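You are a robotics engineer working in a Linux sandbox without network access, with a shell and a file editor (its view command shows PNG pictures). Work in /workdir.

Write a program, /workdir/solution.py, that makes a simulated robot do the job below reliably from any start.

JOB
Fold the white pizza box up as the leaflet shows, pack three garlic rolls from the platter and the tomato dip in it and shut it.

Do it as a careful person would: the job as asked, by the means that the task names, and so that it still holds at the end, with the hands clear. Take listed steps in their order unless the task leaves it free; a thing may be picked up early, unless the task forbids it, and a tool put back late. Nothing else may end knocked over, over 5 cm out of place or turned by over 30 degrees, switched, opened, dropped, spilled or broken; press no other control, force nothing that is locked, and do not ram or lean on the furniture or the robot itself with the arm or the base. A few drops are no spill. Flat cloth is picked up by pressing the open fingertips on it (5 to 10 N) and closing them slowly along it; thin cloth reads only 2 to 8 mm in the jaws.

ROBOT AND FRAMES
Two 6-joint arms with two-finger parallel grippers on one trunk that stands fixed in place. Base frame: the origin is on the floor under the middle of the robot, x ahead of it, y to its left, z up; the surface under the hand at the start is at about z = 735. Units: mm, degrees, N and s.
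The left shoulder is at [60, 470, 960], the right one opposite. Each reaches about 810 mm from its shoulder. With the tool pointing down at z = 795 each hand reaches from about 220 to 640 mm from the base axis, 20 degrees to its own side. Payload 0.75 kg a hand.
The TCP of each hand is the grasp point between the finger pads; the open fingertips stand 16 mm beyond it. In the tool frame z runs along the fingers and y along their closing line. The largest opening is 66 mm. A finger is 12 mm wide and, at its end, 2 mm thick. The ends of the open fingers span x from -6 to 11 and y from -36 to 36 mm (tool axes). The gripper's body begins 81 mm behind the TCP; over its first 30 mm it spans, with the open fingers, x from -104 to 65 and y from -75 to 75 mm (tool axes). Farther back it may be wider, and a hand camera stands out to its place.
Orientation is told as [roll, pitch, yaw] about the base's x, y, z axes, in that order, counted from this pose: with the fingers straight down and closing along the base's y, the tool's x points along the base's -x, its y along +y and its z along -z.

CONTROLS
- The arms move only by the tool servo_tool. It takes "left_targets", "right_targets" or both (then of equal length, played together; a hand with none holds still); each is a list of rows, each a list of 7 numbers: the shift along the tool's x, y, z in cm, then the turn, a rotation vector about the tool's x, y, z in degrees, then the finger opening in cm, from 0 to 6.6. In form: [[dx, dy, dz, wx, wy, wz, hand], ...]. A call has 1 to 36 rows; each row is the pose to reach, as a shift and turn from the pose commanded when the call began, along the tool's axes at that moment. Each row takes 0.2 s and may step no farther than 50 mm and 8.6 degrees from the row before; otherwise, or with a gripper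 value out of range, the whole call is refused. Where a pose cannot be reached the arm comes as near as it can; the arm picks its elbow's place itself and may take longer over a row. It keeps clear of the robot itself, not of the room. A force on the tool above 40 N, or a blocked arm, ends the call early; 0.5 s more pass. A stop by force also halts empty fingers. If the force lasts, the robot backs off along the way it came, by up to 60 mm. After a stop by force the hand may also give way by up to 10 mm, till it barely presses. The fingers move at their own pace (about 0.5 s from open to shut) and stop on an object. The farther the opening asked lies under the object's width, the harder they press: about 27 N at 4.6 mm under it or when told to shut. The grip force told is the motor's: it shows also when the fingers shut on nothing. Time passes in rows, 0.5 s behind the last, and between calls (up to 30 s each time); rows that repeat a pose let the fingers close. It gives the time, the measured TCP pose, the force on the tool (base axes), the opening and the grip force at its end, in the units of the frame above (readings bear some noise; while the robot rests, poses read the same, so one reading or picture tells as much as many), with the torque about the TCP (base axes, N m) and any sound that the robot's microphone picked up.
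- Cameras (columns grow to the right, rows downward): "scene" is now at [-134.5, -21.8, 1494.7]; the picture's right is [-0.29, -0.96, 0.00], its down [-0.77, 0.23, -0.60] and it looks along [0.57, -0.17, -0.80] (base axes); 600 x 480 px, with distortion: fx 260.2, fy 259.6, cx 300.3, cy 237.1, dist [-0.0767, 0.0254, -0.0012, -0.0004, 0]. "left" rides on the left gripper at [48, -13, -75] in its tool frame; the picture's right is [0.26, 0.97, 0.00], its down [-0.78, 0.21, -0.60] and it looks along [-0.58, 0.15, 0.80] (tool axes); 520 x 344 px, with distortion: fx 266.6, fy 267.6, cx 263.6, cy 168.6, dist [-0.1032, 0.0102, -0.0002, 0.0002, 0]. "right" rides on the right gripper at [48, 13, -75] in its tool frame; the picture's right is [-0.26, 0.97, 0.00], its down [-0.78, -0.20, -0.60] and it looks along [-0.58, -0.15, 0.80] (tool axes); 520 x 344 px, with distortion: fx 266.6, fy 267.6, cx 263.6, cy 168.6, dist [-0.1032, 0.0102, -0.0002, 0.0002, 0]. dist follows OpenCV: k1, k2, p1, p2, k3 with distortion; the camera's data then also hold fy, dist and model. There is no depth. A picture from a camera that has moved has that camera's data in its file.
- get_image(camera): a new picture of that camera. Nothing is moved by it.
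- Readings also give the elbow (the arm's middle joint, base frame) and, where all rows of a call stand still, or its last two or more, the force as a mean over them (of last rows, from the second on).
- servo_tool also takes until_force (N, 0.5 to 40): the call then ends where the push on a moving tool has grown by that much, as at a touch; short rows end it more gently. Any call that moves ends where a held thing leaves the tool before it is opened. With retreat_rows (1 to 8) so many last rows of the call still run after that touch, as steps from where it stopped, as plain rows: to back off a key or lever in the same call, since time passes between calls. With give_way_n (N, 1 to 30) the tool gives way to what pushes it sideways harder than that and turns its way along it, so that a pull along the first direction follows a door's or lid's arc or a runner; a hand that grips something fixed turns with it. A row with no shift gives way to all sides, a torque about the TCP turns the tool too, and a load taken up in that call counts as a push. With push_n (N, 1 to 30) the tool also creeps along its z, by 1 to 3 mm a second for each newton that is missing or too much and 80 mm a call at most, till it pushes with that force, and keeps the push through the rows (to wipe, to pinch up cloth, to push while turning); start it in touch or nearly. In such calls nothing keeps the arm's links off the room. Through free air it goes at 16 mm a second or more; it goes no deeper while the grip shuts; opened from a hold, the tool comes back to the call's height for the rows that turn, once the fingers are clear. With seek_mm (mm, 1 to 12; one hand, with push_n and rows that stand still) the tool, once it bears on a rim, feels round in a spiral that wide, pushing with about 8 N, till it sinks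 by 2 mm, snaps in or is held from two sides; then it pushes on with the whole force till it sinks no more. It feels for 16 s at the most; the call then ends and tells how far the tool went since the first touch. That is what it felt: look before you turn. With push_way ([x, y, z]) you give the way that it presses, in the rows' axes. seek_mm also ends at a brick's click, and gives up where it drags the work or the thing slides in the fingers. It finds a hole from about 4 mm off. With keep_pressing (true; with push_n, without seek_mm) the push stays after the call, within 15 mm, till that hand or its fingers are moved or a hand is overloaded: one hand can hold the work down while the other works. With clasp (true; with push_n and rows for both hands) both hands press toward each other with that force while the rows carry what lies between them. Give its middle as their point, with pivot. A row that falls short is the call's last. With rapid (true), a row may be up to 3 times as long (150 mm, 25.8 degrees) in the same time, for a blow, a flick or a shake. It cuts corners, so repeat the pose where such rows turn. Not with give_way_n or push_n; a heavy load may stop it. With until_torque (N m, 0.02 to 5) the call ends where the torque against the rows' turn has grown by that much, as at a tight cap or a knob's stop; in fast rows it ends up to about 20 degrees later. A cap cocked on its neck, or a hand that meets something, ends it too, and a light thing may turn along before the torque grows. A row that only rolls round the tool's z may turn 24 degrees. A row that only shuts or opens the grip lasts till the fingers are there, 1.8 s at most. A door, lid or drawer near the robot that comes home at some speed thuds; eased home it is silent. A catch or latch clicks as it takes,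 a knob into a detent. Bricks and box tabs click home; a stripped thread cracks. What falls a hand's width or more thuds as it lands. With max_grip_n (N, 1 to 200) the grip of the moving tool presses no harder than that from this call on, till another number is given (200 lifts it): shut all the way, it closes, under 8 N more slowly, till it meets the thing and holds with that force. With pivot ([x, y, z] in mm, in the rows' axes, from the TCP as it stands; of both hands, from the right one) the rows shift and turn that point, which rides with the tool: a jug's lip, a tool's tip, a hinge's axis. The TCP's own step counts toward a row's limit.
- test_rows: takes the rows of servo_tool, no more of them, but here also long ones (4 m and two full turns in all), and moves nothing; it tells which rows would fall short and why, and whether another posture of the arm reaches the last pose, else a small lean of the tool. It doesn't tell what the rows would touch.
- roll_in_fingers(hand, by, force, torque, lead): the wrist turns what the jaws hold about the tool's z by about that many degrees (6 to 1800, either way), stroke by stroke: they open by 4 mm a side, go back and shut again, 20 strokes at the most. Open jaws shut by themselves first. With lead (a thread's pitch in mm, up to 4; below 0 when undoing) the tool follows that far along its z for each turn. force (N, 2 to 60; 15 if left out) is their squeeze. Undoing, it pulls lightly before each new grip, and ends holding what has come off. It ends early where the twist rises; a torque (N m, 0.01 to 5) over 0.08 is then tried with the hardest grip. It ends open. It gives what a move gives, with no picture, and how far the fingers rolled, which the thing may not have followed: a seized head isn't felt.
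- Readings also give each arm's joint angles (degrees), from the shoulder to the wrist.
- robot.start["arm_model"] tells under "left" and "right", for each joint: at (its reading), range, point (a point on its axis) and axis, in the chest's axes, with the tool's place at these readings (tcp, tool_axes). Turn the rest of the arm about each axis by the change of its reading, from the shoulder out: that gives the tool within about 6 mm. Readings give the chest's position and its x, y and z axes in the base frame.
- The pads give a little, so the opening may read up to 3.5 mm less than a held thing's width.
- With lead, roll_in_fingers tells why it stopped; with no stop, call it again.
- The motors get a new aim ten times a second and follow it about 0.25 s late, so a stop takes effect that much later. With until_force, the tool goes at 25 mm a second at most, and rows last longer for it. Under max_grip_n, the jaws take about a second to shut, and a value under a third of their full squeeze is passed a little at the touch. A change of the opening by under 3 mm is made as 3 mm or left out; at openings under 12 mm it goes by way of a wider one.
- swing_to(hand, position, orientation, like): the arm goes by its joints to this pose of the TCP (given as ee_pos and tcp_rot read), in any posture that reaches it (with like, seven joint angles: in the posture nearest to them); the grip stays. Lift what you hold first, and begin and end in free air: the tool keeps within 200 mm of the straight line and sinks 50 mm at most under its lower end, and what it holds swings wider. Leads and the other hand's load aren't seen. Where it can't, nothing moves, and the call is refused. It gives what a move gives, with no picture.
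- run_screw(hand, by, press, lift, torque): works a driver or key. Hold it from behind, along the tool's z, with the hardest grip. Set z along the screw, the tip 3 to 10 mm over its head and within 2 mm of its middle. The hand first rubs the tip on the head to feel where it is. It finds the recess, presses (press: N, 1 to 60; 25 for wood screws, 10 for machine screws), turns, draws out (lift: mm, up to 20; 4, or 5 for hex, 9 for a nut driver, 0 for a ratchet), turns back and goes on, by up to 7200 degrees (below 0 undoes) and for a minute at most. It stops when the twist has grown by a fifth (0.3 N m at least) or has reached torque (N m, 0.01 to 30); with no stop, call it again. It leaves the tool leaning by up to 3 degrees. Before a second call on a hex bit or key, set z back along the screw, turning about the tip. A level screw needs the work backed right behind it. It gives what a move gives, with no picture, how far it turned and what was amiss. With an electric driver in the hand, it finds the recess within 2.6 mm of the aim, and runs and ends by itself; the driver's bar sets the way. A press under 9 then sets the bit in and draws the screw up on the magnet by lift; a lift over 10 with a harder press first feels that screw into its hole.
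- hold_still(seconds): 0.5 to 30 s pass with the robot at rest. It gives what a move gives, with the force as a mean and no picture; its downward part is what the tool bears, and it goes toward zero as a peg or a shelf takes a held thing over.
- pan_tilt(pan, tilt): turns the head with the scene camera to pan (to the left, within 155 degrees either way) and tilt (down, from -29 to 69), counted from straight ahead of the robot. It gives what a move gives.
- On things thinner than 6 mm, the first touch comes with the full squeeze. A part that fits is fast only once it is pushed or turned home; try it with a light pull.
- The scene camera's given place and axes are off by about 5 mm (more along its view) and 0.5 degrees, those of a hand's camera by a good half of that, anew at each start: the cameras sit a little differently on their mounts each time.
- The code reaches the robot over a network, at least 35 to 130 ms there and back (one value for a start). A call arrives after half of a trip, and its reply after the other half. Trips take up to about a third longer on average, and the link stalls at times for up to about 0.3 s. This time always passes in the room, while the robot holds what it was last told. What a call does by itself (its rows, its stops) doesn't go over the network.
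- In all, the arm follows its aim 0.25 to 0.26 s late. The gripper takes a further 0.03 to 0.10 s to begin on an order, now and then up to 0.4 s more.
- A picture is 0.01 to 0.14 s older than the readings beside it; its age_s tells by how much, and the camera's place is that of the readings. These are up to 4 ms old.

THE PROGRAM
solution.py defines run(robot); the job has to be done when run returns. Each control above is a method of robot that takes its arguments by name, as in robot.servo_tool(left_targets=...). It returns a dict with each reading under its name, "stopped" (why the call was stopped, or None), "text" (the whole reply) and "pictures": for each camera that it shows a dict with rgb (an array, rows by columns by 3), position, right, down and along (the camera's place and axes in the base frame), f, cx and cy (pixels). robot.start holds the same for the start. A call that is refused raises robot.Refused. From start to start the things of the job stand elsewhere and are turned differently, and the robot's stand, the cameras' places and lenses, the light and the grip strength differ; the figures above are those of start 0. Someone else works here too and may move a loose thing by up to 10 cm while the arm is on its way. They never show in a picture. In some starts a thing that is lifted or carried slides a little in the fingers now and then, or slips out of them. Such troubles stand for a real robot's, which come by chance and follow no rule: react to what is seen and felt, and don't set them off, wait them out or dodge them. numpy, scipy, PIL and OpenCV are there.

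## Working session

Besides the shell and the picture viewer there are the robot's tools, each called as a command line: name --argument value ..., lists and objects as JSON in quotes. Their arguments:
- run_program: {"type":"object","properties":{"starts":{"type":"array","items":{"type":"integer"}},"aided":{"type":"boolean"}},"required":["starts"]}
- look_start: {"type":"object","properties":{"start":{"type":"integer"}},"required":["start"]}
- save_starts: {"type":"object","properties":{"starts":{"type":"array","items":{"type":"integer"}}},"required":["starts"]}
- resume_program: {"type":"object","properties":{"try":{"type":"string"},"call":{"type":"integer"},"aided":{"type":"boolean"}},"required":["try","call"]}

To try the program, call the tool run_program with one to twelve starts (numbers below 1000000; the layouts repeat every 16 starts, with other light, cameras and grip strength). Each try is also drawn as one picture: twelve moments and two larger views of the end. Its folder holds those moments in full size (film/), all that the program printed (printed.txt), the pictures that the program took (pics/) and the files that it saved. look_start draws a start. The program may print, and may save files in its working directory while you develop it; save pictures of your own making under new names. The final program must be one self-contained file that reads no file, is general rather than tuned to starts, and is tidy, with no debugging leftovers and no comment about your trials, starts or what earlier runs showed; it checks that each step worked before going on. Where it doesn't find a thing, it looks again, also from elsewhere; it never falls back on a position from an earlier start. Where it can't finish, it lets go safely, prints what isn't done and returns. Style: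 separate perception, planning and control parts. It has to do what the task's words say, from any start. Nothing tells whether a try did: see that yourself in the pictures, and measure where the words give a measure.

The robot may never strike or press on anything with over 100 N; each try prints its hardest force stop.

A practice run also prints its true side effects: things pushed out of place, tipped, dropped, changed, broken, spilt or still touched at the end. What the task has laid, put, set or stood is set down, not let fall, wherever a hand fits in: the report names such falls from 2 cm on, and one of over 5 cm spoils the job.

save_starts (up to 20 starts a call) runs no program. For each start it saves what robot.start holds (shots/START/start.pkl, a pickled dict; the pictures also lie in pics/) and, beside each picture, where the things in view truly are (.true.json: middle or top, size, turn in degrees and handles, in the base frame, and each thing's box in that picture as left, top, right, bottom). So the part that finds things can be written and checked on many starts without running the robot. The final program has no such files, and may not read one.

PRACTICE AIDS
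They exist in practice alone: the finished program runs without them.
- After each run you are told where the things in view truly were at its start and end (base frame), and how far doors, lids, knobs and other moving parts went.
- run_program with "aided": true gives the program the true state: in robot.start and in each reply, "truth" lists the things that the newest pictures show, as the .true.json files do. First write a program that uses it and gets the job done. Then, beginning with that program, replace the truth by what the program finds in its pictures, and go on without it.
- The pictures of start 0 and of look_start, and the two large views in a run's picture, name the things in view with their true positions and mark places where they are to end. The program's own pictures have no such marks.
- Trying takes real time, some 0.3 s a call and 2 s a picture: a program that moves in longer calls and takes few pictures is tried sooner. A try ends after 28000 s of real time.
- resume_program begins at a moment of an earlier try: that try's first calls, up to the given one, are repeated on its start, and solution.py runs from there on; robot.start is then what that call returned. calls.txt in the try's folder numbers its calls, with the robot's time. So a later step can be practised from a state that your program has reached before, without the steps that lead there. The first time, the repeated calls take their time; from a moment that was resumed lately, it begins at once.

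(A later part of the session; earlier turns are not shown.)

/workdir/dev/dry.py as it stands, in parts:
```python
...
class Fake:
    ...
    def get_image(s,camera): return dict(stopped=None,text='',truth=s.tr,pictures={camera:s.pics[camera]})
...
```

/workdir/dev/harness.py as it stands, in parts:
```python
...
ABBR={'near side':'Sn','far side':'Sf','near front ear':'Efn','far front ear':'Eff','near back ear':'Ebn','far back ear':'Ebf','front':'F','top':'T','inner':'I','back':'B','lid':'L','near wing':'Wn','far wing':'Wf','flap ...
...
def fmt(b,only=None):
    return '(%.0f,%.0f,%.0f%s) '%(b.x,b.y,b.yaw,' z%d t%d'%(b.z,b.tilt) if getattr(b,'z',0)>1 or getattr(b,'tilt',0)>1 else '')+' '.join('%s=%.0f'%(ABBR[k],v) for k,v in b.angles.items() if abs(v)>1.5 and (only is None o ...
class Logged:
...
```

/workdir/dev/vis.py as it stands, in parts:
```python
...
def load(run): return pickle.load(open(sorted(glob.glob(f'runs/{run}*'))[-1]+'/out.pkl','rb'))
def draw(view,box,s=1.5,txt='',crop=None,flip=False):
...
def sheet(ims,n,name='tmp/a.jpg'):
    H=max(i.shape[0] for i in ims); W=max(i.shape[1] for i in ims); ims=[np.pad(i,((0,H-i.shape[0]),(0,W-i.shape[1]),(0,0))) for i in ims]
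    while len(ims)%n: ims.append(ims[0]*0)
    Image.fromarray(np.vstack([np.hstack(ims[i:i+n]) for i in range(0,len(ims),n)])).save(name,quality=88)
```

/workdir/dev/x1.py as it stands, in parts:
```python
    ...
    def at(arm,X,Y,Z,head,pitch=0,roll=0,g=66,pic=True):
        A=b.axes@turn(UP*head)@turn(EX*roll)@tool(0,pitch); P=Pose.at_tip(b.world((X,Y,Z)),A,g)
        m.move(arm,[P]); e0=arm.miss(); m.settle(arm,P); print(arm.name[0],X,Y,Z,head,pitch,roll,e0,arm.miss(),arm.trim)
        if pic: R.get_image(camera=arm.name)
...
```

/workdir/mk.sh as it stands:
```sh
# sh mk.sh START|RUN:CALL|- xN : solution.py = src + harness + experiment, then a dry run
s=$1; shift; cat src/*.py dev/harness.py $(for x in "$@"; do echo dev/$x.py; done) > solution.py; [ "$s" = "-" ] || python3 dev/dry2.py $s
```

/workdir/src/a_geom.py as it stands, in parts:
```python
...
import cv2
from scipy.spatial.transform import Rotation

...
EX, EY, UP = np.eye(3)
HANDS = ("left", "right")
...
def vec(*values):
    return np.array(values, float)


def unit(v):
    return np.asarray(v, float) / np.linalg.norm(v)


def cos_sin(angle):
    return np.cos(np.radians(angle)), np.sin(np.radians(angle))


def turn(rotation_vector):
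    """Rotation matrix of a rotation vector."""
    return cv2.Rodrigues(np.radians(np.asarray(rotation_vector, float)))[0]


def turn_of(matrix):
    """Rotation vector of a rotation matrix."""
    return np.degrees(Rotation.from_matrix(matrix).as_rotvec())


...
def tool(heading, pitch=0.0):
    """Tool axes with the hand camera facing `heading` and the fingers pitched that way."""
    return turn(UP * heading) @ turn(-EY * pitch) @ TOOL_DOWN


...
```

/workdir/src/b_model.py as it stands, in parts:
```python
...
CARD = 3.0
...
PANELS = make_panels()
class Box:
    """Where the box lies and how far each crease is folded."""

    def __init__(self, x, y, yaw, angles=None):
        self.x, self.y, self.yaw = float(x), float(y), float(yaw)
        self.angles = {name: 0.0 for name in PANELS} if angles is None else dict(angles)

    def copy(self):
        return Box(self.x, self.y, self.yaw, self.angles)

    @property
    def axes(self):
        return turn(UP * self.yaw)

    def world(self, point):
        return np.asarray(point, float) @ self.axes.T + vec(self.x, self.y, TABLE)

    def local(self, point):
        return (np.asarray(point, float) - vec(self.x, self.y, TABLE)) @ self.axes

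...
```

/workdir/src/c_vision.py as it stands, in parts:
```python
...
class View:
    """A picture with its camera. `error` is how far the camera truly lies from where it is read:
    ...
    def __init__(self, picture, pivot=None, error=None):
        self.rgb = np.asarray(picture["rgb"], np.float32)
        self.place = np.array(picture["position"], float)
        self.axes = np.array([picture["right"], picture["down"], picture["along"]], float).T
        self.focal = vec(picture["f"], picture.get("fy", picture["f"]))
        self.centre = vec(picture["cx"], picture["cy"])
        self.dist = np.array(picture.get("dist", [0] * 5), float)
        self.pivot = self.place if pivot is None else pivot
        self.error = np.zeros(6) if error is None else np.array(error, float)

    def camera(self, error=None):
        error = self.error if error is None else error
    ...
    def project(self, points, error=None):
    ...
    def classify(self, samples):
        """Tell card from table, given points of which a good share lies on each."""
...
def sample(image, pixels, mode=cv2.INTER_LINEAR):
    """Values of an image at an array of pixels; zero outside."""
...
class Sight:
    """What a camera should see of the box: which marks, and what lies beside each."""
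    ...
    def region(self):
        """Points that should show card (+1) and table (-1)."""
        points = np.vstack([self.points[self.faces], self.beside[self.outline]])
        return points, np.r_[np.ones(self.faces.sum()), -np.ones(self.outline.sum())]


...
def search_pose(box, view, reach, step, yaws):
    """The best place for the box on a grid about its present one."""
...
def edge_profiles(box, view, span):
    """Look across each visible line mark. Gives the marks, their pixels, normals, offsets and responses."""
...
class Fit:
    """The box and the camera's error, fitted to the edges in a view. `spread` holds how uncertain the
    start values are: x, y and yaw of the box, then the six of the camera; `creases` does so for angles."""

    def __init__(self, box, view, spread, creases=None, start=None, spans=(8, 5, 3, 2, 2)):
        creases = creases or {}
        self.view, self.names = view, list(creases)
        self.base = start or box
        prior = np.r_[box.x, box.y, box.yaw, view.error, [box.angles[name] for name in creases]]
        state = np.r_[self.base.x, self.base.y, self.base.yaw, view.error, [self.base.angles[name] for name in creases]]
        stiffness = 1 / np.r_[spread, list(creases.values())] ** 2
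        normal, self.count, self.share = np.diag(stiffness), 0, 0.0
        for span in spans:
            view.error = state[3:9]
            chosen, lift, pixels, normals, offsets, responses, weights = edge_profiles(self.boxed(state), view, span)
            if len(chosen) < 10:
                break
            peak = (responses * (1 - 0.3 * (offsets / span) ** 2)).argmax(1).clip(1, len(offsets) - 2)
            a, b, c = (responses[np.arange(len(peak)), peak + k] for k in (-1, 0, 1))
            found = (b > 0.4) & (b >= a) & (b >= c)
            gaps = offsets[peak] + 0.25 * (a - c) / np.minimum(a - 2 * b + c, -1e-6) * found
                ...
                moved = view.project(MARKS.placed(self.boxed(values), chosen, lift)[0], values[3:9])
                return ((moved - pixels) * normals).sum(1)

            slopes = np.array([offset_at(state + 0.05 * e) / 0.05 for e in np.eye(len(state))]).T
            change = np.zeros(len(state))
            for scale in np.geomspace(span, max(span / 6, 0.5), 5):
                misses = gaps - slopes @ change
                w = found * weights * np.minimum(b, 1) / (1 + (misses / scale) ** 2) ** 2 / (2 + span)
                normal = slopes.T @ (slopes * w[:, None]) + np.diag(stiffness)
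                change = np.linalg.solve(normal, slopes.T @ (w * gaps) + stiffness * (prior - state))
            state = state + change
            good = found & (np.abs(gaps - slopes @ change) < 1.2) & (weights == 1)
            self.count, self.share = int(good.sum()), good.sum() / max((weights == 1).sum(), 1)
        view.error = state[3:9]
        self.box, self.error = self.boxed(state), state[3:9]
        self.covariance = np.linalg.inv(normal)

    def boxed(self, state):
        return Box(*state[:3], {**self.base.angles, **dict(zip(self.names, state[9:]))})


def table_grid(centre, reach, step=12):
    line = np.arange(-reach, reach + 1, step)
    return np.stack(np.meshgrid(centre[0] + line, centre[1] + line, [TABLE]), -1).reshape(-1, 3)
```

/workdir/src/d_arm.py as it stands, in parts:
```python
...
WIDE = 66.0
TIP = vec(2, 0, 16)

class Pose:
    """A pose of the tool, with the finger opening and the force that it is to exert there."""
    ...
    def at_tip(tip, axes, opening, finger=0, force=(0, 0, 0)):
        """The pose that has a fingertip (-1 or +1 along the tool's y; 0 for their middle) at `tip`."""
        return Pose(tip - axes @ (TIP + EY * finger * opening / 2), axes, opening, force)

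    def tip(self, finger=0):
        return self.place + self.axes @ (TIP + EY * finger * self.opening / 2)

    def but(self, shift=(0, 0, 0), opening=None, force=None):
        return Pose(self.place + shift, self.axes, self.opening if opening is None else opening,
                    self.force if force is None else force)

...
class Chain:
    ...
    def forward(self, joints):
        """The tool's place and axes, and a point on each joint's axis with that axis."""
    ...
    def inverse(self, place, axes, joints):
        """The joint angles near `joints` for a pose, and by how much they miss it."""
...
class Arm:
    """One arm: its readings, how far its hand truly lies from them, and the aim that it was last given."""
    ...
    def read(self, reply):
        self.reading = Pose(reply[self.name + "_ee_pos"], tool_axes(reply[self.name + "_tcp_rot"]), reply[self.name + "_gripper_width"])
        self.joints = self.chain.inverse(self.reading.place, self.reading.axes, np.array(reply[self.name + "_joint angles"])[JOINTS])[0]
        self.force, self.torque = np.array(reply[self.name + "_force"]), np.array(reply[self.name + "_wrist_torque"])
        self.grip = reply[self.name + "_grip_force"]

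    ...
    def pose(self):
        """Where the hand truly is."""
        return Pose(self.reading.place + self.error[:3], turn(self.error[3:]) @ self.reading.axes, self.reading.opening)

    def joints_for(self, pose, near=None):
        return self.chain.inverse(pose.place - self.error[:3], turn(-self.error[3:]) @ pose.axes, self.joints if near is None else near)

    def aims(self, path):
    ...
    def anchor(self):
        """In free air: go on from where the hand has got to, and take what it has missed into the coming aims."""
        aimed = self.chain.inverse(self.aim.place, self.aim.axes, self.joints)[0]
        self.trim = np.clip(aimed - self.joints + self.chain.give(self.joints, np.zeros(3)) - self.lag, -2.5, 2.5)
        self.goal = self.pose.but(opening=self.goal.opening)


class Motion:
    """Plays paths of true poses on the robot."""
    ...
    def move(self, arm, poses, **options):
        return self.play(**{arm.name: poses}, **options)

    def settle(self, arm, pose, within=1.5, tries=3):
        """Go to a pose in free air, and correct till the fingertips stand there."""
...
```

```bash
cd /workdir && cat > dev/t6.py <<'EOF'
exec(open('dev/vis.py').read())
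s=8; U,W=np.meshgrid(np.arange(-25,35,1/s),np.arange(-20,30,1/s)); acc={}
ims=[]
for h in HANDS:
  for f in(-1,1):
    T=[]
    for n in range(16):
        st=pickle.load(open(f'shots/{n}/start.pkl','rb')); v=View(st['pictures'][h]); A=Arm(h,st); P=np.stack([U,U*0+f*A.reading.opening/2,W],-1)@A.reading.axes.T+A.reading.place
        g=sample(v.rgb.mean(2),v.project(P)); T.append(g/np.percentile(g,90))
    ref=np.mean(T,0).astype(np.float32)
    for it in range(3):
        S=[];T2=[]
        for g in T:
            r=cv2.matchTemplate(np.minimum(g,.6).astype(np.float32),np.minimum(ref,.6)[60:-60,60:-60],cv2.TM_CCOEFF_NORMED); y,x=np.unravel_index(r.argmax(),r.shape); S.append((x-60,y-60))
        S=np.array(S,float); S-=S.mean(0)
        ref=np.mean([cv2.warpAffine(g.astype(np.float32),np.array([[1,0,-d[0]],[0,1,-d[1]]]),g.shape[::-1],borderMode=cv2.BORDER_REPLICATE) for g,d in zip(T,S)],0)
    print(h,f,S.std(0)/s)
    im=cv2.cvtColor((ref.clip(0,1)**.7*255).astype(np.uint8),cv2.COLOR_GRAY2RGB); y0=f*33
    pts=np.array([(-4-10.9,y0,-14),(-4,y0,16),(8,y0,16),(8,y0+2*f,16),(18.9,y0+f*13.5,-14)]); c=vec(48,-13 if h=='left' else 13,-75); q=c+(pts-c)*((y0-c[1])/(pts[:,1]-c[1]))[:,None]
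    cv2.polylines(im,[((q[:,[0,2]]+(25,20))*s*16).astype(np.int32)],False,(255,0,0),1,cv2.LINE_AA,4); ims.append(im)
sheet(ims,2)
EOF
python3 dev/t6.py
```

```text
left -1 [4.1 6. ]
left 1 [2.8 4.4]
right -1 [2.6 4.3]
right 1 [4.3 5.2]
```

View /workdir/tmp/a.jpg

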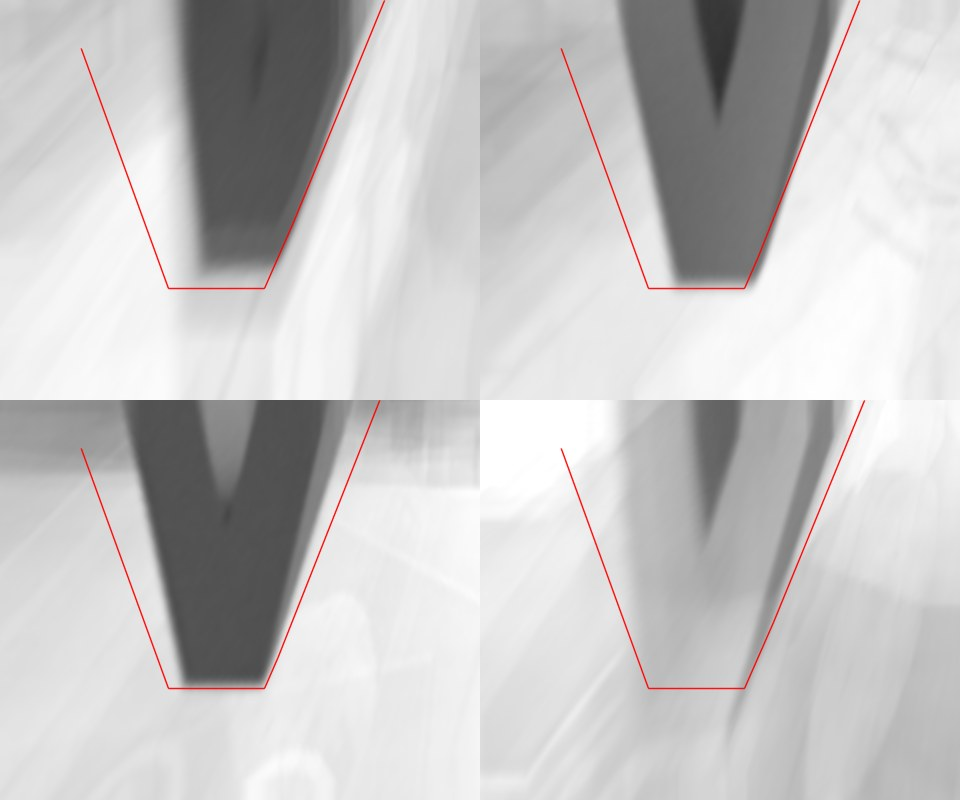

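```bash
cd /workdir && cat > dev/t6.py <<'EOF'
exec(open('dev/vis.py').read()); from scipy.optimize import minimize
np.set_printoptions(precision=2)
def outline(par,g):
    xa,xb,zt,dy,sa,sb,t0,sy=par; segs=[]
    for f in(-1,1):
        y=f*(g/2+dy); t=np.linspace(1,22,12)[:,None]
        segs+=[(vec(xa,y,zt)+t*vec(-sa,0,-1),vec(-sa,0,-1)),(vec(xa,y,zt)+np.linspace(.1,.9,12)[:,None]*vec(xb-xa,0,0),EX),(vec(xb,y+f*t0,zt)+t*vec(sb,f*sy,-1),vec(sb,f*sy,-1))]
    return np.vstack([s[0] for s in segs]),np.vstack([np.tile(s[1],(12,1)) for s in segs]),np.repeat([[2,-g/2-1,zt-8],[2,g/2+1,zt-8]],36,0)
D=[]
for h in HANDS:
    for n in range(16):
        st=pickle.load(open(f'shots/{n}/start.pkl','rb')); v=View(st['pictures'][h]); A=Arm(h,st); v.place=(v.place-A.reading.place)@A.reading.axes; v.axes=A.reading.axes.T@v.axes; v.pivot=v.place
        D.append([v,np.log(cv2.GaussianBlur(v.rgb.mean(2),(0,0),.8)+25),A.reading.opening,np.zeros(3),h,n])
def score(d,par,shifts):
    v,im,g=d[:3]; P,T,C=outline(par,g); px=v.project(P); t=v.project(P+.1*T)-px; n=t[:,::-1]*(1,-1); n/=np.linalg.norm(n,axis=1)[:,None]; n*=np.sign((n*(px-v.project(C))).sum(1))[:,None]
    q=v.project(P-shifts[:,None]); return np.tanh(np.abs(sample(im,q+n)-sample(im,q-n))/.5).mean(-1)
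par=vec(-1.5,8.5,16,0,.2,.25,2,.3)
def grid(r,s): l=np.arange(-r,r+.01,s); return np.stack(np.meshgrid(l,l,l),-1).reshape(-1,3)
for it in range(5):
    for d in D:
        c=np.zeros(3) if it<2 else d[3]
        for r,s in((7,.7),(1,.2)) if it<2 else ((1.4,.2),):
            G=c+grid(r,s); sc=score(d,par,G)-.0004*(G**2).sum(1); c=G[sc.argmax()]
        d[3]=c
    M=np.array([d[3] for d in D]); m=M.mean(0); par[[0,1,2]]-=m[[0,0,2]]
    for d in D: d[3]=d[3]-m*(1,0,1)
    par=minimize(lambda p:-sum(score(d,p,d[3][None])[0] for d in D),par,method='Powell',options=dict(maxfev=500,xtol=.02,direc=np.diag([.3,.3,.3,.3,.02,.02,.3,.02]))).x
    print(par,m,M.std(0),M[:16].mean(0),M[16:].mean(0))
for d in D: print(d[4][0],d[5],d[3],'%.2f'%score(d,par,d[3][None])[0],end=' | ')
ims=[]
for d in D[::4]:
    v=d[0]; im=draw(v,None,2.5); 
    for u in (v.project(outline(par,d[2])[0]-d[3])+.5)*2.5-.5: cv2.circle(im,tuple((u*16).astype(int)),14,(255,0,0),-1,cv2.LINE_AA,4)
    ims.append(im[150:520,300:1100])
sheet(ims,2)
EOF
python3 dev/t6.py
```

```text
[-1.31  8.25 15.57  0.01  0.18  0.23  2.13  0.36] [0.07 0.27 0.78] [2.83 1.65 3.08] [-0.89  0.29  1.56] [1.03 0.24 0.01]
[-1.31  8.25 15.56  0.01  0.18  0.23  2.14  0.36] [-0.01  0.28  0.01] [2.82 1.62 3.14] [-0.94  0.33  0.74] [ 0.93  0.23 -0.72]
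[-1.29  8.27 15.56  0.01  0.18  0.23  2.14  0.36] [-0.01  0.27 -0.01] [2.83 1.62 3.14] [-0.94  0.31  0.72] [ 0.92  0.23 -0.73]
[-1.29  8.27 15.56  0.01  0.18  0.23  2.14  0.36] [-0.    0.27  0.  ] [2.83 1.62 3.14] [-0.93  0.31  0.73] [ 0.93  0.23 -0.72]
[-1.29  8.27 15.56  0.01  0.18  0.23  2.14  0.36] [-0.    0.27 -0.  ] [2.83 1.62 3.14] [-0.93  0.31  0.73] [ 0.93  0.23 -0.73]
l 0 [-4.68  1.6  -1.41] 0.78 | l 1 [1.02 2.5  0.99] 0.73 | l 2 [-2.08  0.2   6.99] 0.71 | l 3 [-1.38  1.2  -0.91] 0.83 | l 4 [-5.08  0.2   2.69] 0.81 | l 5 [-1.88  2.6   5.69] 0.76 | l 6 [-2.78 -1.9  -4.21] 0.84 | l 7 [ 0.52 -0.9   1.39] 0.71 | l 8 [-2.28 -2.1  -0.01] 0.75 | l 9 [3.32 0.2  0.89] 0.83 | l 10 [ 0.92 -2.4   1.59] 0.81 | l 11 [-0.88  3.   -0.31] 0.85 | l 12 [-0.18  2.1   2.99] 0.79 | l 13 [-2.78 -0.9  -0.01] 0.77 | l 14 [ 2.32  1.6  -3.51] 0.87 | l 15 [ 1.02 -2.1  -1.31] 0.69 | r 0 [ 1.42  1.9  -4.71] 0.64 | r 1 [ 1.62 -0.7  -5.11] 0.61 | r 2 [-1.18 -2.6  -4.11] 0.53 | r 3 [ 7.22  0.4  -4.61] 0.66 | r 4 [-0.68 -0.5  -2.81] 0.69 | r 5 [0.72 0.5  2.99] 0.67 | r 6 [-2.48  0.5  -3.81] 0.71 | r 7 [6.32 1.2  2.79] 0.58 | r 8 [ 3.02  0.2  -3.71] 0.50 | r 9 [-0.68 -0.7   2.59] 0.55 | r 10 [ 1.72 -0.2   0.59] 0.63 | r 11 [-2.28  1.4  -0.31] 0.65 | r 12 [-1.18 -1.6   2.09] 0.60 | r 13 [-1.88  0.    1.19] 0.63 | r 14 [-1.88  0.    4.89] 0.60 | r 15 [5.12 3.9  0.39] 0.64 | 
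```

View /workdir/tmp/a.jpg

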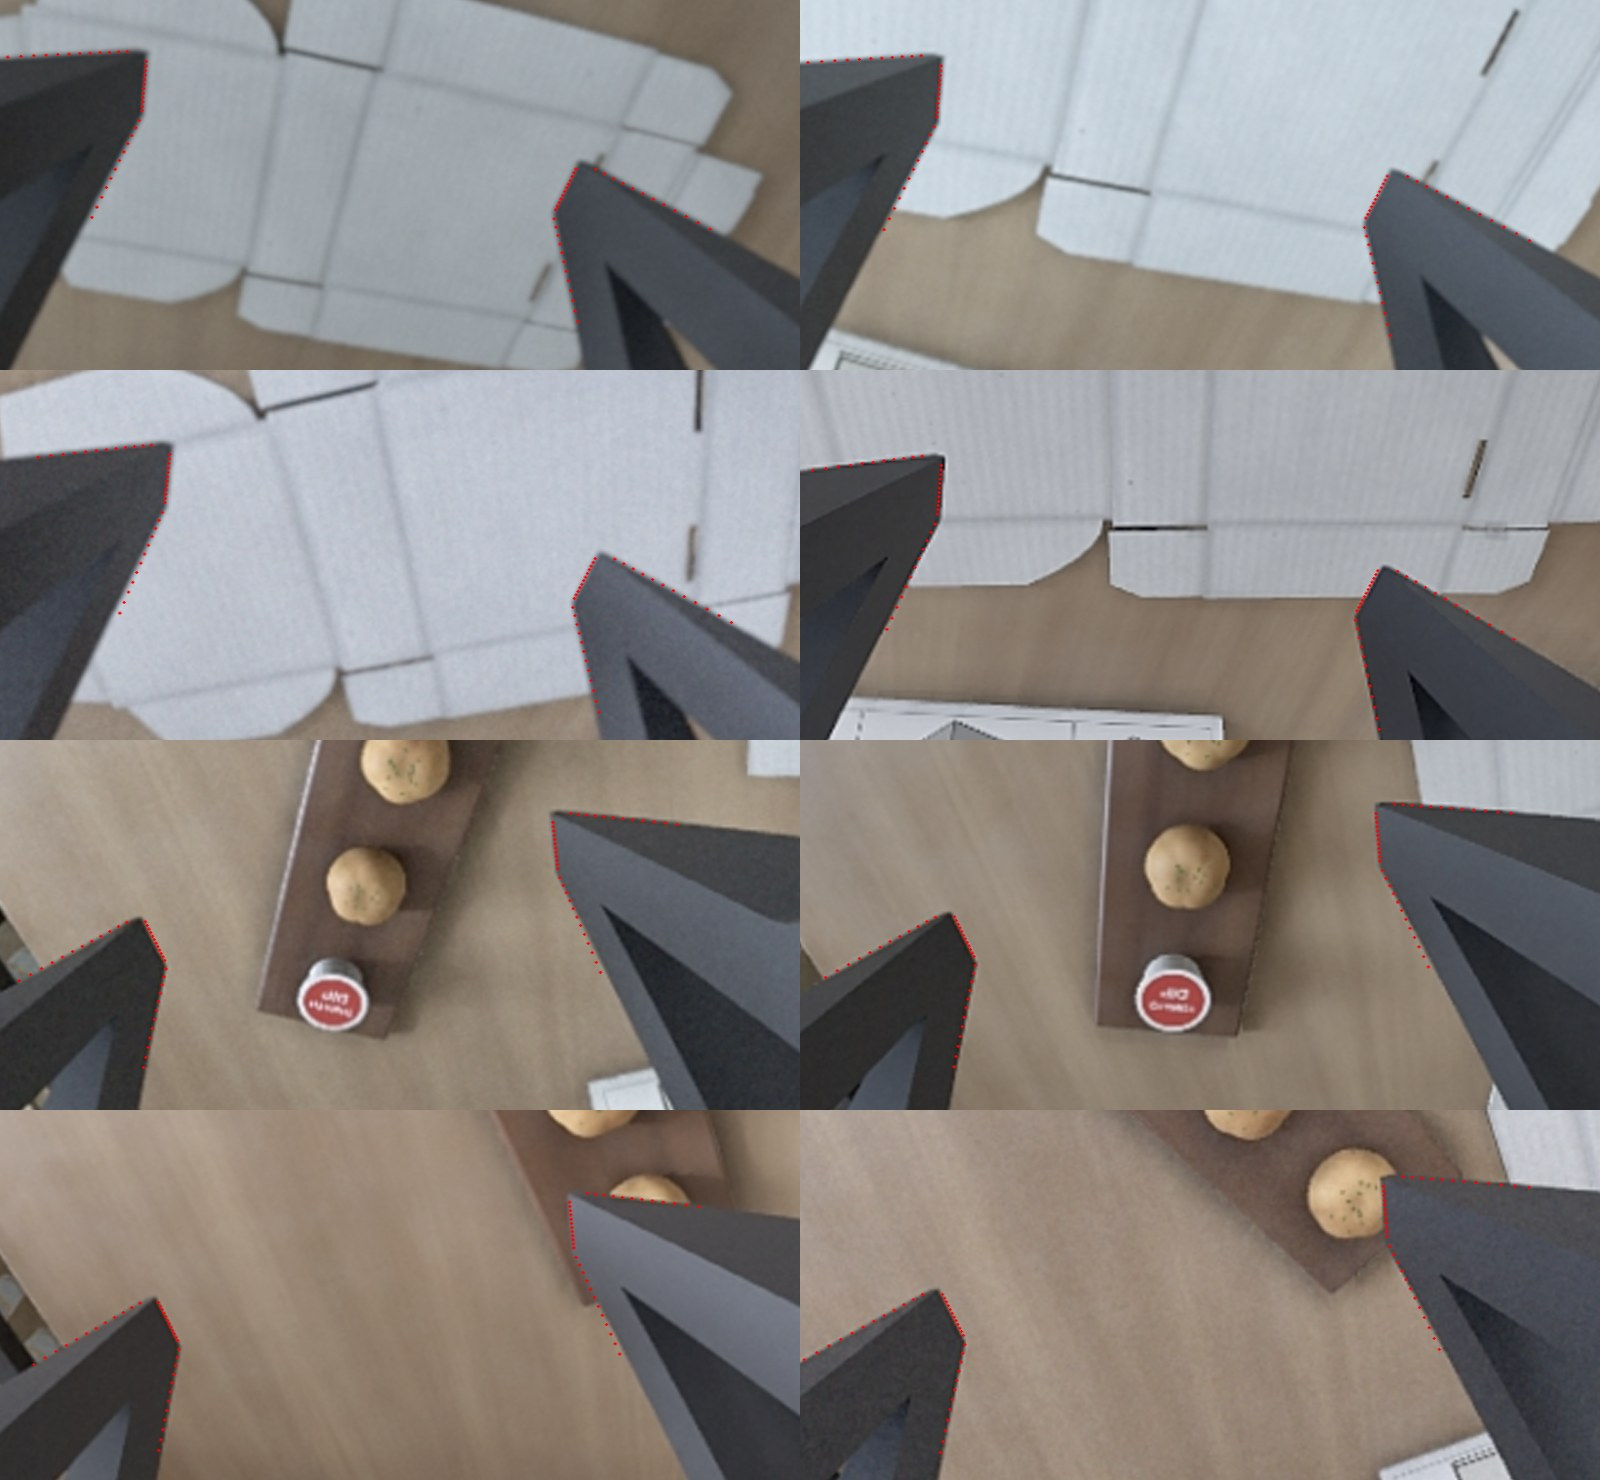

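```bash
cd /workdir
python3 - <<'EOF'
s=open('src/d_arm.py').read()
s=s.replace("TIP = vec(2, 0, 16)","TIP = vec(3.5, 0, 15.7)")
s=s.replace("""        self.error = np.zeros(6)
        self.trim = np.zeros(6)
""","""        self.offsets, self.shift = np.zeros(6), np.zeros(3)
""")
s=s.replace("""        return Pose(self.reading.place + self.error[:3], turn(self.error[3:]) @ self.reading.axes, self.reading.opening)

    def joints_for(self, pose, near=None):
        return self.chain.inverse(pose.place - self.error[:3], turn(-self.error[3:]) @ pose.axes, self.joints if near is None else near)
""","""        return self.pose_at(self.joints, self.reading.opening)

    def pose_at(self, joints, opening, force=(0, 0, 0)):
        place, axes, _, _ = self.chain.forward(joints + self.offsets)
        return Pose(place + self.shift, axes, opening, force)

    def joints_for(self, pose, near=None):
        joints, miss = self.chain.inverse(pose.place - self.shift, pose.axes, (self.joints if near is None else near) + self.offsets)
        return joints - self.offsets, miss

    def calibrate(self, offsets, shift):
        joints = self.joints_for(self.goal)[0]
        self.offsets, self.shift = offsets.copy(), shift.copy()
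        self.goal = self.pose_at(joints, self.goal.opening, self.goal.force)
""")
open('src/d_arm.py','w').write(s)

s=open('src/c_vision.py').read()
s=s.replace('''    """The box and the camera's error, fitted to the edges in a view. `spread` holds how uncertain the
    start values are: x, y and yaw of the box, then the six of the camera; `creases` does so for angles."""

    def __init__(self, box, view, spread, creases=None''','''    """The box and the camera's error, fitted to the edges in a view. `doubt` is the covariance of the values
    expected: x, y and yaw of the box, then the six of the camera; `creases` gives the spread of loose angles."""

    def __init__(self, box, view, doubt, creases=None''')
s=s.replace('''        stiffness = 1 / np.r_[spread, list(creases.values())] ** 2
        normal, self.count, self.share = np.diag(stiffness), 0, 0.0
''','''        stiffness = np.linalg.inv(block_diag(doubt, np.diag(np.square(list(creases.values())))))
        normal, self.count, self.share = stiffness, 0, 0.0
''')
s=s.replace("normal = slopes.T @ (slopes * w[:, None]) + np.diag(stiffness)","normal = slopes.T @ (slopes * w[:, None]) + stiffness")
s=s.replace("stiffness * (prior - state))","stiffness @ (prior - state))")
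s=s.replace("        self.box, self.error = self.boxed(state), state[3:9]\n","        self.box, self.error, self.change = self.boxed(state), state[3:9], (state - prior)[:9]\n")
s=s.replace('''def table_grid(''','''def support(box, view, span=2):
    """How much of a view speaks for the box as given: edges found where they should be, less those missing."""
    chosen, _, _, _, offsets, responses, weights = edge_profiles(box, view, span)
    if not len(chosen):
        return -np.inf
    best = (np.minimum(responses, 1) * (1 - 0.3 * (offsets / span) ** 2)).max(1)
    points, signs = Sight(box, view).region()
    return (weights * (best - 0.3)).sum() + 0.5 * np.minimum(sample(view.kind, view.project(points), cv2.INTER_NEAREST) * signs, 0).sum()


def search_angle(box, view, name, spread):
    """The box with one crease at the angle that the view speaks for most."""
    expected, best = box.angles[name], (-np.inf, box)
    for angle in np.arange(max(expected - 3 * spread, 0), min(expected + 3 * spread, 125), 3.0):
        trial = box.but({name: angle})
        score = support(trial, view, 4) - ((angle - expected) / spread) ** 2
        best = max(best, (score, trial), key=lambda pair: pair[0])
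    return best[1]


def finger_outline(opening):
    """Points round the ends of the open fingers (tool frame), with the outline's direction at each."""
    points, directions = [], []
    for f in (-1, 1):
        y = f * opening / 2
        for start, way in (((-1.3, y, 15), (-2, 0, -13)), ((-0.4, y, 15.6), (7.8, 0, 0)), ((8.5, y + f * 2.5, 14.6), (4.6, f * 7.2, -20))):
            points += [vec(*start) + t * vec(*way) for t in np.linspace(0, 1, 12)]
            directions += [unit(way)] * 12
    return np.array(points), np.array(directions)


def camera_shift(view, hand):
    """How far a hand camera sits from its given place (tool axes), from its own fingers; and how clear they are."""
    points, directions = finger_outline(hand.opening)
    points, directions = points @ hand.axes.T + hand.place, directions @ hand.axes.T
    pixels = view.project(points)
    normals = (view.project(points + 0.1 * directions) - pixels)[:, ::-1] * (1, -1)
    normals /= np.linalg.norm(normals, axis=1)[:, None]
    image = np.log(cv2.GaussianBlur(view.rgb.mean(2), (0, 0), 0.8) + 25)
    best = np.zeros(3)
    for reach, step in ((9.1, 0.7), (1.0, 0.2)):
        line = np.arange(-reach, reach + 0.01, step)
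        shifts = best + np.stack(np.meshgrid(line, line, line), -1).reshape(-1, 3)
        moved = view.project(points - (shifts @ hand.axes.T)[:, None])
        contrast = np.tanh(2 * np.abs(sample(image, moved + normals) - sample(image, moved - normals))).mean(1)
        index = (contrast - 0.0004 * (shifts ** 2).sum(1)).argmax()
        best = shifts[index]
    return best, contrast[index]


def table_grid(''')
open('src/c_vision.py','w').write(s)
s=open('src/a_geom.py').read()
s=s.replace("from scipy.spatial","from scipy.linalg import block_diag\nfrom scipy.spatial")
s=s.replace('''def turn(rot''','''def cross_matrix(v):
    return np.cross(np.eye(3), v)


def turn(rot''')
open('src/a_geom.py','w').write(s)
s=open('src/b_model.py').read()
s=s.replace('''    @property
    def axes''','''    def but(self, angles):
        return Box(self.x, self.y, self.yaw, {**self.angles, **angles})

    @property
    def axes''')
open('src/b_model.py','w').write(s)
EOF
cat > src/e_track.py <<'EOF'


# ----------------------------------------------------------------------------------------------
# Perception: one running estimate of the box, of the cameras' mounts and of the arms' errors
# ----------------------------------------------------------------------------------------------

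class Tracker:
    """A Kalman filter over the box's place, the scene camera's mount, and for each arm its joint
    offsets, the shift of its base and its camera's mount."""
    PART = {"scene": slice(3, 9), "left": slice(9, 24), "right": slice(24, 39)}
    HAND_SPREAD = vec(0.8, 0.8, 0.8, 2.5, 2, 2.5, 4, 4, 3, 3, 2, 3.3, 0.3, 0.3, 0.3)
    SCENE_SPREAD = vec(4, 4, 7, 0.5, 0.5, 0.5)
    VIEW_SPREAD = vec(0.8, 0.8, 0.8, 0.2, 0.2, 0.2)

    def __init__(self, robot, arms):
        self.robot, self.arms = robot, arms
        self.state = np.zeros(39)
        self.doubt = np.diag(np.r_[300, 300, 90, self.SCENE_SPREAD, self.HAND_SPREAD, self.HAND_SPREAD] ** 2)
        self.angles = {name: 0.0 for name in PANELS}

    @property
    def box(self):
        return Box(*self.state[:3], self.angles)

    def expect(self, box=None, shift=0.0, yaw=0.0):
        """The box has been handled: it should now be as given, give or take."""
        if box is not None:
            self.state[:3], self.angles = (box.x, box.y, box.yaw), dict(box.angles)
        self.doubt[:3, :3] += np.diag(vec(shift, shift, yaw) ** 2)

    def update(self, slopes, noise, change, remaining=None):
        """Take in a measurement of `slopes @ state`, or, with `remaining`, a finished fit of it."""
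        expected = slopes @ self.doubt @ slopes.T + noise
        gain = self.doubt @ slopes.T @ np.linalg.inv(expected)
        self.state = self.state + gain @ change
        self.doubt = self.doubt - gain @ (expected if remaining is None else expected - remaining) @ gain.T
        for name, arm in self.arms.items():
            part = self.state[self.PART[name]]
            arm.calibrate(part[:6], part[6:9])

    def see_fingers(self, name, picture):
        """Find a hand camera's mount from a picture of its open fingers."""
        hand = self.arms[name].reading
        view = View(picture)
        shift, contrast = camera_shift(view, hand)
        if contrast > 0.4:
            lever = TIP - hand.axes.T @ (view.place - hand.place)
            slopes = np.zeros((3, 39))
            slopes[:, self.PART[name]][:, 9:] = np.c_[np.eye(3), -np.radians(cross_matrix(lever))]
            self.update(slopes, np.diag(vec(0.5, 0.4, 0.8) ** 2), shift - slopes @ self.state)
        return contrast > 0.4

    def view(self, camera, picture=None):
        """A picture with its camera where it truly is; `slopes` tells how that depends on the state."""
        picture = picture or self.robot.get_image(camera=camera)["pictures"][camera]
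        view, part = View(picture), self.state[self.PART[camera]]
        if camera == "scene":
            slopes = block_diag(view.axes, view.axes)
            view.error = slopes @ part
        else:
            arm = self.arms[camera]
            read, true = arm.reading, arm.pose
            rotation = true.axes @ turn(part[12:]) @ read.axes.T
            lever = view.place - read.place
            place = true.place + true.axes @ (read.axes.T @ lever + part[9:12])
            view.pivot = read.place
            view.error = np.r_[place - read.place - rotation @ lever, turn_of(rotation)]
            jacobian = arm.chain.jacobian(arm.joints + arm.offsets)[2]
            slopes = np.block([[np.radians(jacobian[:3]), np.eye(3), true.axes, np.radians(cross_matrix(lever)) @ true.axes],
                               [jacobian[3:], np.zeros((3, 6)), true.axes]])
        view.slopes = np.zeros((9, 39))
        view.slopes[:3, :3], view.slopes[3:, self.PART[camera]] = np.eye(3), slopes
        return view

    def fit(self, view, creases, start):
        noise = np.diag(np.r_[0.01, 0.01, 0.01, self.VIEW_SPREAD] ** 2)
        doubt = view.slopes @ self.doubt @ view.slopes.T + noise
        error = view.error.copy()
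        fit = Fit(self.box, view, doubt, {}, start, (12, 8, 5, 3)) if not creases else None
        if creases:
            steady = Fit(start, view, doubt, creases, start, (12, 8, 5))
            start = steady.box.but(self.angles)
            for name, spread in creases.items():
                start = search_angle(start, view, name, spread) if spread > 4 else start
            view.error = error
        else:
            start = fit.box
        view.error = error
        fit = Fit(self.box, view, doubt, creases, start, (8, 5, 3, 2, 2))
        fit.noise = noise
        view.error = error
        return fit

    def take(self, view, fit):
        """Take a fit in if it is good."""
        self.last = view, fit
        if fit.count < 25 or fit.share < 0.45:
            return False
        self.update(view.slopes, fit.noise, fit.change, fit.covariance[:9, :9])
        self.angles = dict(fit.box.angles)
        view.error = fit.error
        return True

    def look(self, camera, creases=None, reach=0, picture=None):
        """Bring the estimate up to date with a picture. `creases` names the angles in doubt, with their spread."""
        view, box = self.view(camera, picture), self.box
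        view.classify(Sight(box, view).points)
        start = search_pose(box, view, reach, reach / 6, np.linspace(-reach / 4, reach / 4, 7)) if reach else box
        return self.take(view, self.fit(view, creases or {}, start))

    def find(self, picture=None):
        """Search the table for the box with the scene camera, about where it was last known."""
        view, box = self.view("scene", picture), self.box
        view.classify(table_grid((box.x, box.y), 220))
        coarse = search_pose(box, view, 160, 16, range(-48, 49, 6))
        start = search_pose(coarse, view, 16, 4, range(-6, 7, 2))
        known = self.state.copy(), self.doubt.copy()
        self.expect(start, 60, 20)
        if self.take(view, self.fit(view, {}, start)):
            return True
        self.state, self.doubt = known
        return False
EOF
cat > src/f_skills.py <<'EOF'


# ----------------------------------------------------------------------------------------------
# Planning and control: the folds
# ----------------------------------------------------------------------------------------------

class Failed(Exception):
    """A step could not be done."""


def set_after(angle):
    """The angle that a crease keeps after it has been bent this far."""
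    return max(0.0, 0.63 * (angle - 18))


class Crease:
    """A crease whose parent lies flat on the table, and the poses of a hand that works on it. The inner
    fingertip stands on the parent, `inset` short of the crease; the hand leans inward about it."""

    def __init__(self, box, name, heading, along=0.0):
        panel = PANELS[name]
        self.length = 52.0 if name == "inner" else panel.length
        self.out, self.axis = box.axes @ panel.out, box.axes @ panel.axis
        self.point = box.world(panel.hinge + UP * CARD / 2) + self.axis * along
        self.upright = tool(box.yaw + heading)
        self.inner = -int(np.sign(self.upright[:, 1] @ self.out))

    def pose(self, inset, lean, opening, height=0.0, force=(0, 0, 0)):
        return Pose.at_tip(self.point - self.out * inset + UP * height, turn(self.axis * lean) @ self.upright, opening, self.inner, force)

    def stand_at(self, tip, inset):
        """Go on from where the inner fingertip has come down."""
        self.point = tip + self.out * inset


class Folder:
    def __init__(self, robot, start):
        self.motion = Motion(robot, start)
        self.left, self.right = (self.motion.arms[name] for name in HANDS)
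        self.tracker = Tracker(robot, self.motion.arms)
        self.move, self.settle = self.motion.move, self.motion.settle

    @property
    def box(self):
        return self.tracker.box

    def note(self, *words):
        pass

    def survey(self, start):
        """Find the blank, and learn the left arm's errors from two views of it."""
        for name in HANDS:
            self.tracker.see_fingers(name, start["pictures"][name])
        self.tracker.expect(Box(405, 195, 22))
        if not self.tracker.find(start["pictures"]["scene"]):
            raise Failed("the blank was not found")
        self.note("scene")
        for place, heading, pitch in (((-30, 70, 190), -50, -18), ((-20, 90, 130), -5, -15)):
            self.move(self.left, [Pose.at_tip(self.box.world(place), tool(self.box.yaw * 0.5 + heading, pitch), WIDE)], hold=1)
            self.tracker.look("left", reach=24)
            self.note("survey")

    def rise(self, arm, height, opening=None):
        self.move(arm, [arm.goal.but(UP * height, opening, (0, 0, 0))], step=20)

    def drag(self, x, y, yaw):
        """Slide the box over the table with two fingertips pressed on its floor."""
        arm, box = self.left, self.box
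        heading = -45 - (box.yaw + yaw) / 2

        def pose(at, height=0.0, force=(0, 0, 0)):
            return Pose.at_tip(at.world((0, 0, CARD + height)), tool(at.yaw + heading), WIDE, 0, force)

        self.move(arm, [pose(box, 90), pose(box, 20)])
        arm.anchor()
        self.move(arm, [pose(box), pose(box, 0, -UP * 14)], step=10, hold=1)
        self.note("pressed")
        way = vec(x - box.x, y - box.y, 0)
        force = -UP * 14 + 6 * way / max(np.linalg.norm(way), 10)
        goal = Box(x, y, yaw, box.angles)
        self.move(arm, [pose(box, 0, force), pose(goal, 0, force)], step=6, swing=2.5)
        self.note("dragged")
        self.move(arm, [pose(goal), pose(goal, 130)])
        self.tracker.expect(goal, 20, 10)
        self.tracker.look("left", reach=36)
        self.note("after drag")

    def stroke(self, name, heading, along=0.0, top_lean=46.0, most_inset=12.0):
        """Bend a crease further with one hand: one fingertip holds the parent down, the other takes the free edge."""
        arm, angle = self.left, self.box.angles[name]
        crease = Crease(self.box, name, heading, along)
        reach = crease.length * cos_sin(angle)[0] + CARD / 2 * cos_sin(angle)[1]
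        inset = min(WIDE - reach - 5, most_inset)
        wide = min(WIDE, reach + inset + 9)
        level = -np.degrees(CARD / wide) if angle < 12 else 0.0
        arm.anchor()
        self.move(arm, [crease.pose(inset, level, wide, 16)], step=15)
        self.settle(arm, crease.pose(inset, level, wide, 12), 2.0, 1)
        arm.anchor()
        press = -UP * 25
        self.move(arm, [crease.pose(inset, level, wide), crease.pose(inset, level, wide, 0, press / 2),
                        crease.pose(inset, level, wide, 0, press)], step=5, hold=1)
        self.note("down", crease, inset)
        crease.stand_at(arm.pose.tip(crease.inner), inset)
        pull = press - crease.out * 5

        def hold(lean, opening, asked=None, force=pull):
            return crease.pose(inset, lean, opening, 0, force).but(opening=opening if asked is None else asked)

        chord = reach + inset
        if angle < 3:
            self.move(arm, [hold(level, chord, chord - 14, press)], hold=4, max_grip_n=7)
            self.note("touch", crease, inset)
            chord = arm.reading.opening
            self.move(arm, [hold(level + 2, chord, chord - 14)], swing=1, hold=1, max_grip_n=15)
            self.note("squeeze", crease, inset)
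            leans, swing = (10, 17, 23, 29, 35), 1.5
        elif angle < 30:
            self.move(arm, [hold(level, chord, chord - 14)], hold=4, max_grip_n=13)
            self.note("squeeze", crease, inset)
            leans, swing = (20, 40, 55), 3
        else:
            shut = inset + 4
            self.move(arm, [hold(0, g) for g in np.arange(wide - 5, shut, -5)] + [hold(0, shut)], hold=2, max_grip_n=20)
            self.note("shut", crease, inset)
            leans, swing = (), 3
            if arm.reading.opening < shut + 10:
                self.move(arm, [hold(a, inset * cos_sin(a)[0] + CARD, 0) for a in np.linspace(0, top_lean, 12)[1:]], swing=4, hold=1)
                self.note("over", crease, inset)
                lean = top_lean
            else:
                leans = (20, 40, 55)
        for lean in leans:
            chord = arm.reading.opening
            self.move(arm, [hold(lean, chord, chord - 14)], swing=swing)
            self.note("lean %d" % lean, crease, inset)
            if arm.grip < 3 or arm.reading.opening < chord - 9:
                break
        reached = angle + lean if leans else 90 + lean
        opening = arm.reading.opening
        self.move(arm, [hold(lean, opening, force=press / 3)] + [hold(lean, g, force=press / 3) for g in np.linspace(opening, WIDE, 4)[1:]]
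                  + [hold(0, WIDE, force=press / 5), crease.pose(inset, 0, WIDE, 25), crease.pose(inset, 0, WIDE, 60)], step=20)
        self.tracker.expect(self.box.but({name: max(angle, set_after(reached))}), 6, 2)
        self.tracker.look("left", {name: 10})
        self.note("set")

    def fold_flat(self, name, heading, goal, along=0.0):
        crease = Crease(self.box, name, heading, along)
        self.move(self.left, [crease.pose(6, 0, WIDE, 110), crease.pose(6, 0, WIDE, 50)])
        self.tracker.look("left")
        self.note("hover " + name)
        for _ in range(6):
            if self.box.angles[name] >= goal:
                break
            self.stroke(name, heading, along)
        self.rise(self.left, 50)
EOF
cat >> dev/harness.py <<'EOF'
class Dev(Folder):
    """prints estimate against truth; with aid=True wrong angles are put right from the truth"""
    aid=True; only=None
    def __init__(s,robot):
        s.R=Logged(robot); st=dict(robot.start); s.dry=st.get('dry'); s.fits=[]
        if 'arm_model' not in st or 'ARM_MODEL' in globals(): st['arm_model']=ARM_MODEL
        Folder.__init__(s,s.R,st); s.start=st; take=s.tracker.take
        def logged_take(view,fit):
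            before=s.tracker.box; e0=view.error.copy(); ok=take(view,fit) if not s.dry else True
            s.fits.append((s.R.n,view.place,view.axes,view.pivot,e0,fit.error,(before.x,before.y,before.yaw,before.angles),(fit.box.x,fit.box.y,fit.box.yaw,fit.box.angles),fit.count,fit.share,ok)); s.new=True
            return ok
        s.tracker.take=logged_take; s.new=False
    def note(s,tag,crease=None,inset=0,arm=None):
        arm=arm or s.left; t=s.R.truth; b=s.box; line='%3d %3.0fs %s'%(s.R.n,s.R.time,tag)
        if s.new:
            s.new=False; f=s.fits[-1]; line+=' fit %d %.2f%s est %s'%(f[8],f[9],'' if f[10] else ' REJECTED',fmt(b,s.only))
            for k,v in t.angles.items():
                if abs(v-b.angles[k])>4 and s.aid and not s.dry: s.tracker.angles[k]=v; line+=' FIX '+ABBR[k]
        else:
            A=t.axes.T; p=t.local(arm.pose.tip(crease.inner if crease else 0))
            line+=' tip %s F %s T %s g %.0f/%.0f'%(p.round().astype(int),(A@arm.force).round().astype(int),(A@arm.torque).round(1),arm.reading.opening,arm.grip)
        print(line,'|',fmt(t,s.only))
    def save(s):
        s.R.save(); pickle.dump(dict(fits=s.fits,state=s.tracker.state,doubt=s.tracker.doubt),open('fits.pkl','wb'))
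def guarded(f):
    def run(robot):
        D=Dev(robot)
        try: f(D)
        except Exception:
            import traceback; traceback.print_exc(file=sys.stdout if not D.dry else sys.stderr)
        finally: D.save()
    return run
EOF
cat > dev/x2.py <<'EOF'
@guarded
def run(D):
    D.survey(D.start); D.drag(400,175,15)
    D.fold_flat('far side',-90,66); D.fold_flat('near side',-90,66)
    print(D.tracker.state[9:24])
EOF
sed -i 's/^for f in sorted(glob.glob(.src.*/for f in sorted(glob.glob("src\/*.py"))+["dev\/harness.py"]: exec(compile(open(f).read(),f,"exec"))/' dev/vis.py; sh mk.sh 2 x2 2>&1 | tail -20
```

```text
  !! 25 [('fold_flat', 959), ('stroke', 916)] {'left table': 13}
  !! 32 [('fold_flat', 959), ('stroke', 916)] {'left table': 13}
  !! 39 [('fold_flat', 959), ('stroke', 916)] {'left table': 13}
  !! 46 [('fold_flat', 959), ('stroke', 916)] {'left table': 13}
  !! 62 [('fold_flat', 959), ('stroke', 916)] {'left platform': 5}
  !! 65 [('fold_flat', 959), ('stroke', 945)] {'left platform': 14}
  !! 69 [('fold_flat', 959), ('stroke', 916)] {'left platform': 11}
  !! 76 [('fold_flat', 959), ('stroke', 916)] {'left platform': 5}
  !! 79 [('fold_flat', 959), ('stroke', 945)] {'left platform': 14}
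  !! 83 [('fold_flat', 959), ('stroke', 916)] {'left platform': 11}
  !! 90 [('fold_flat', 959), ('stroke', 916)] {'left platform': 5}
  !! 93 [('fold_flat', 959), ('stroke', 945)] {'left platform': 14}
dry ok 94 calls
```

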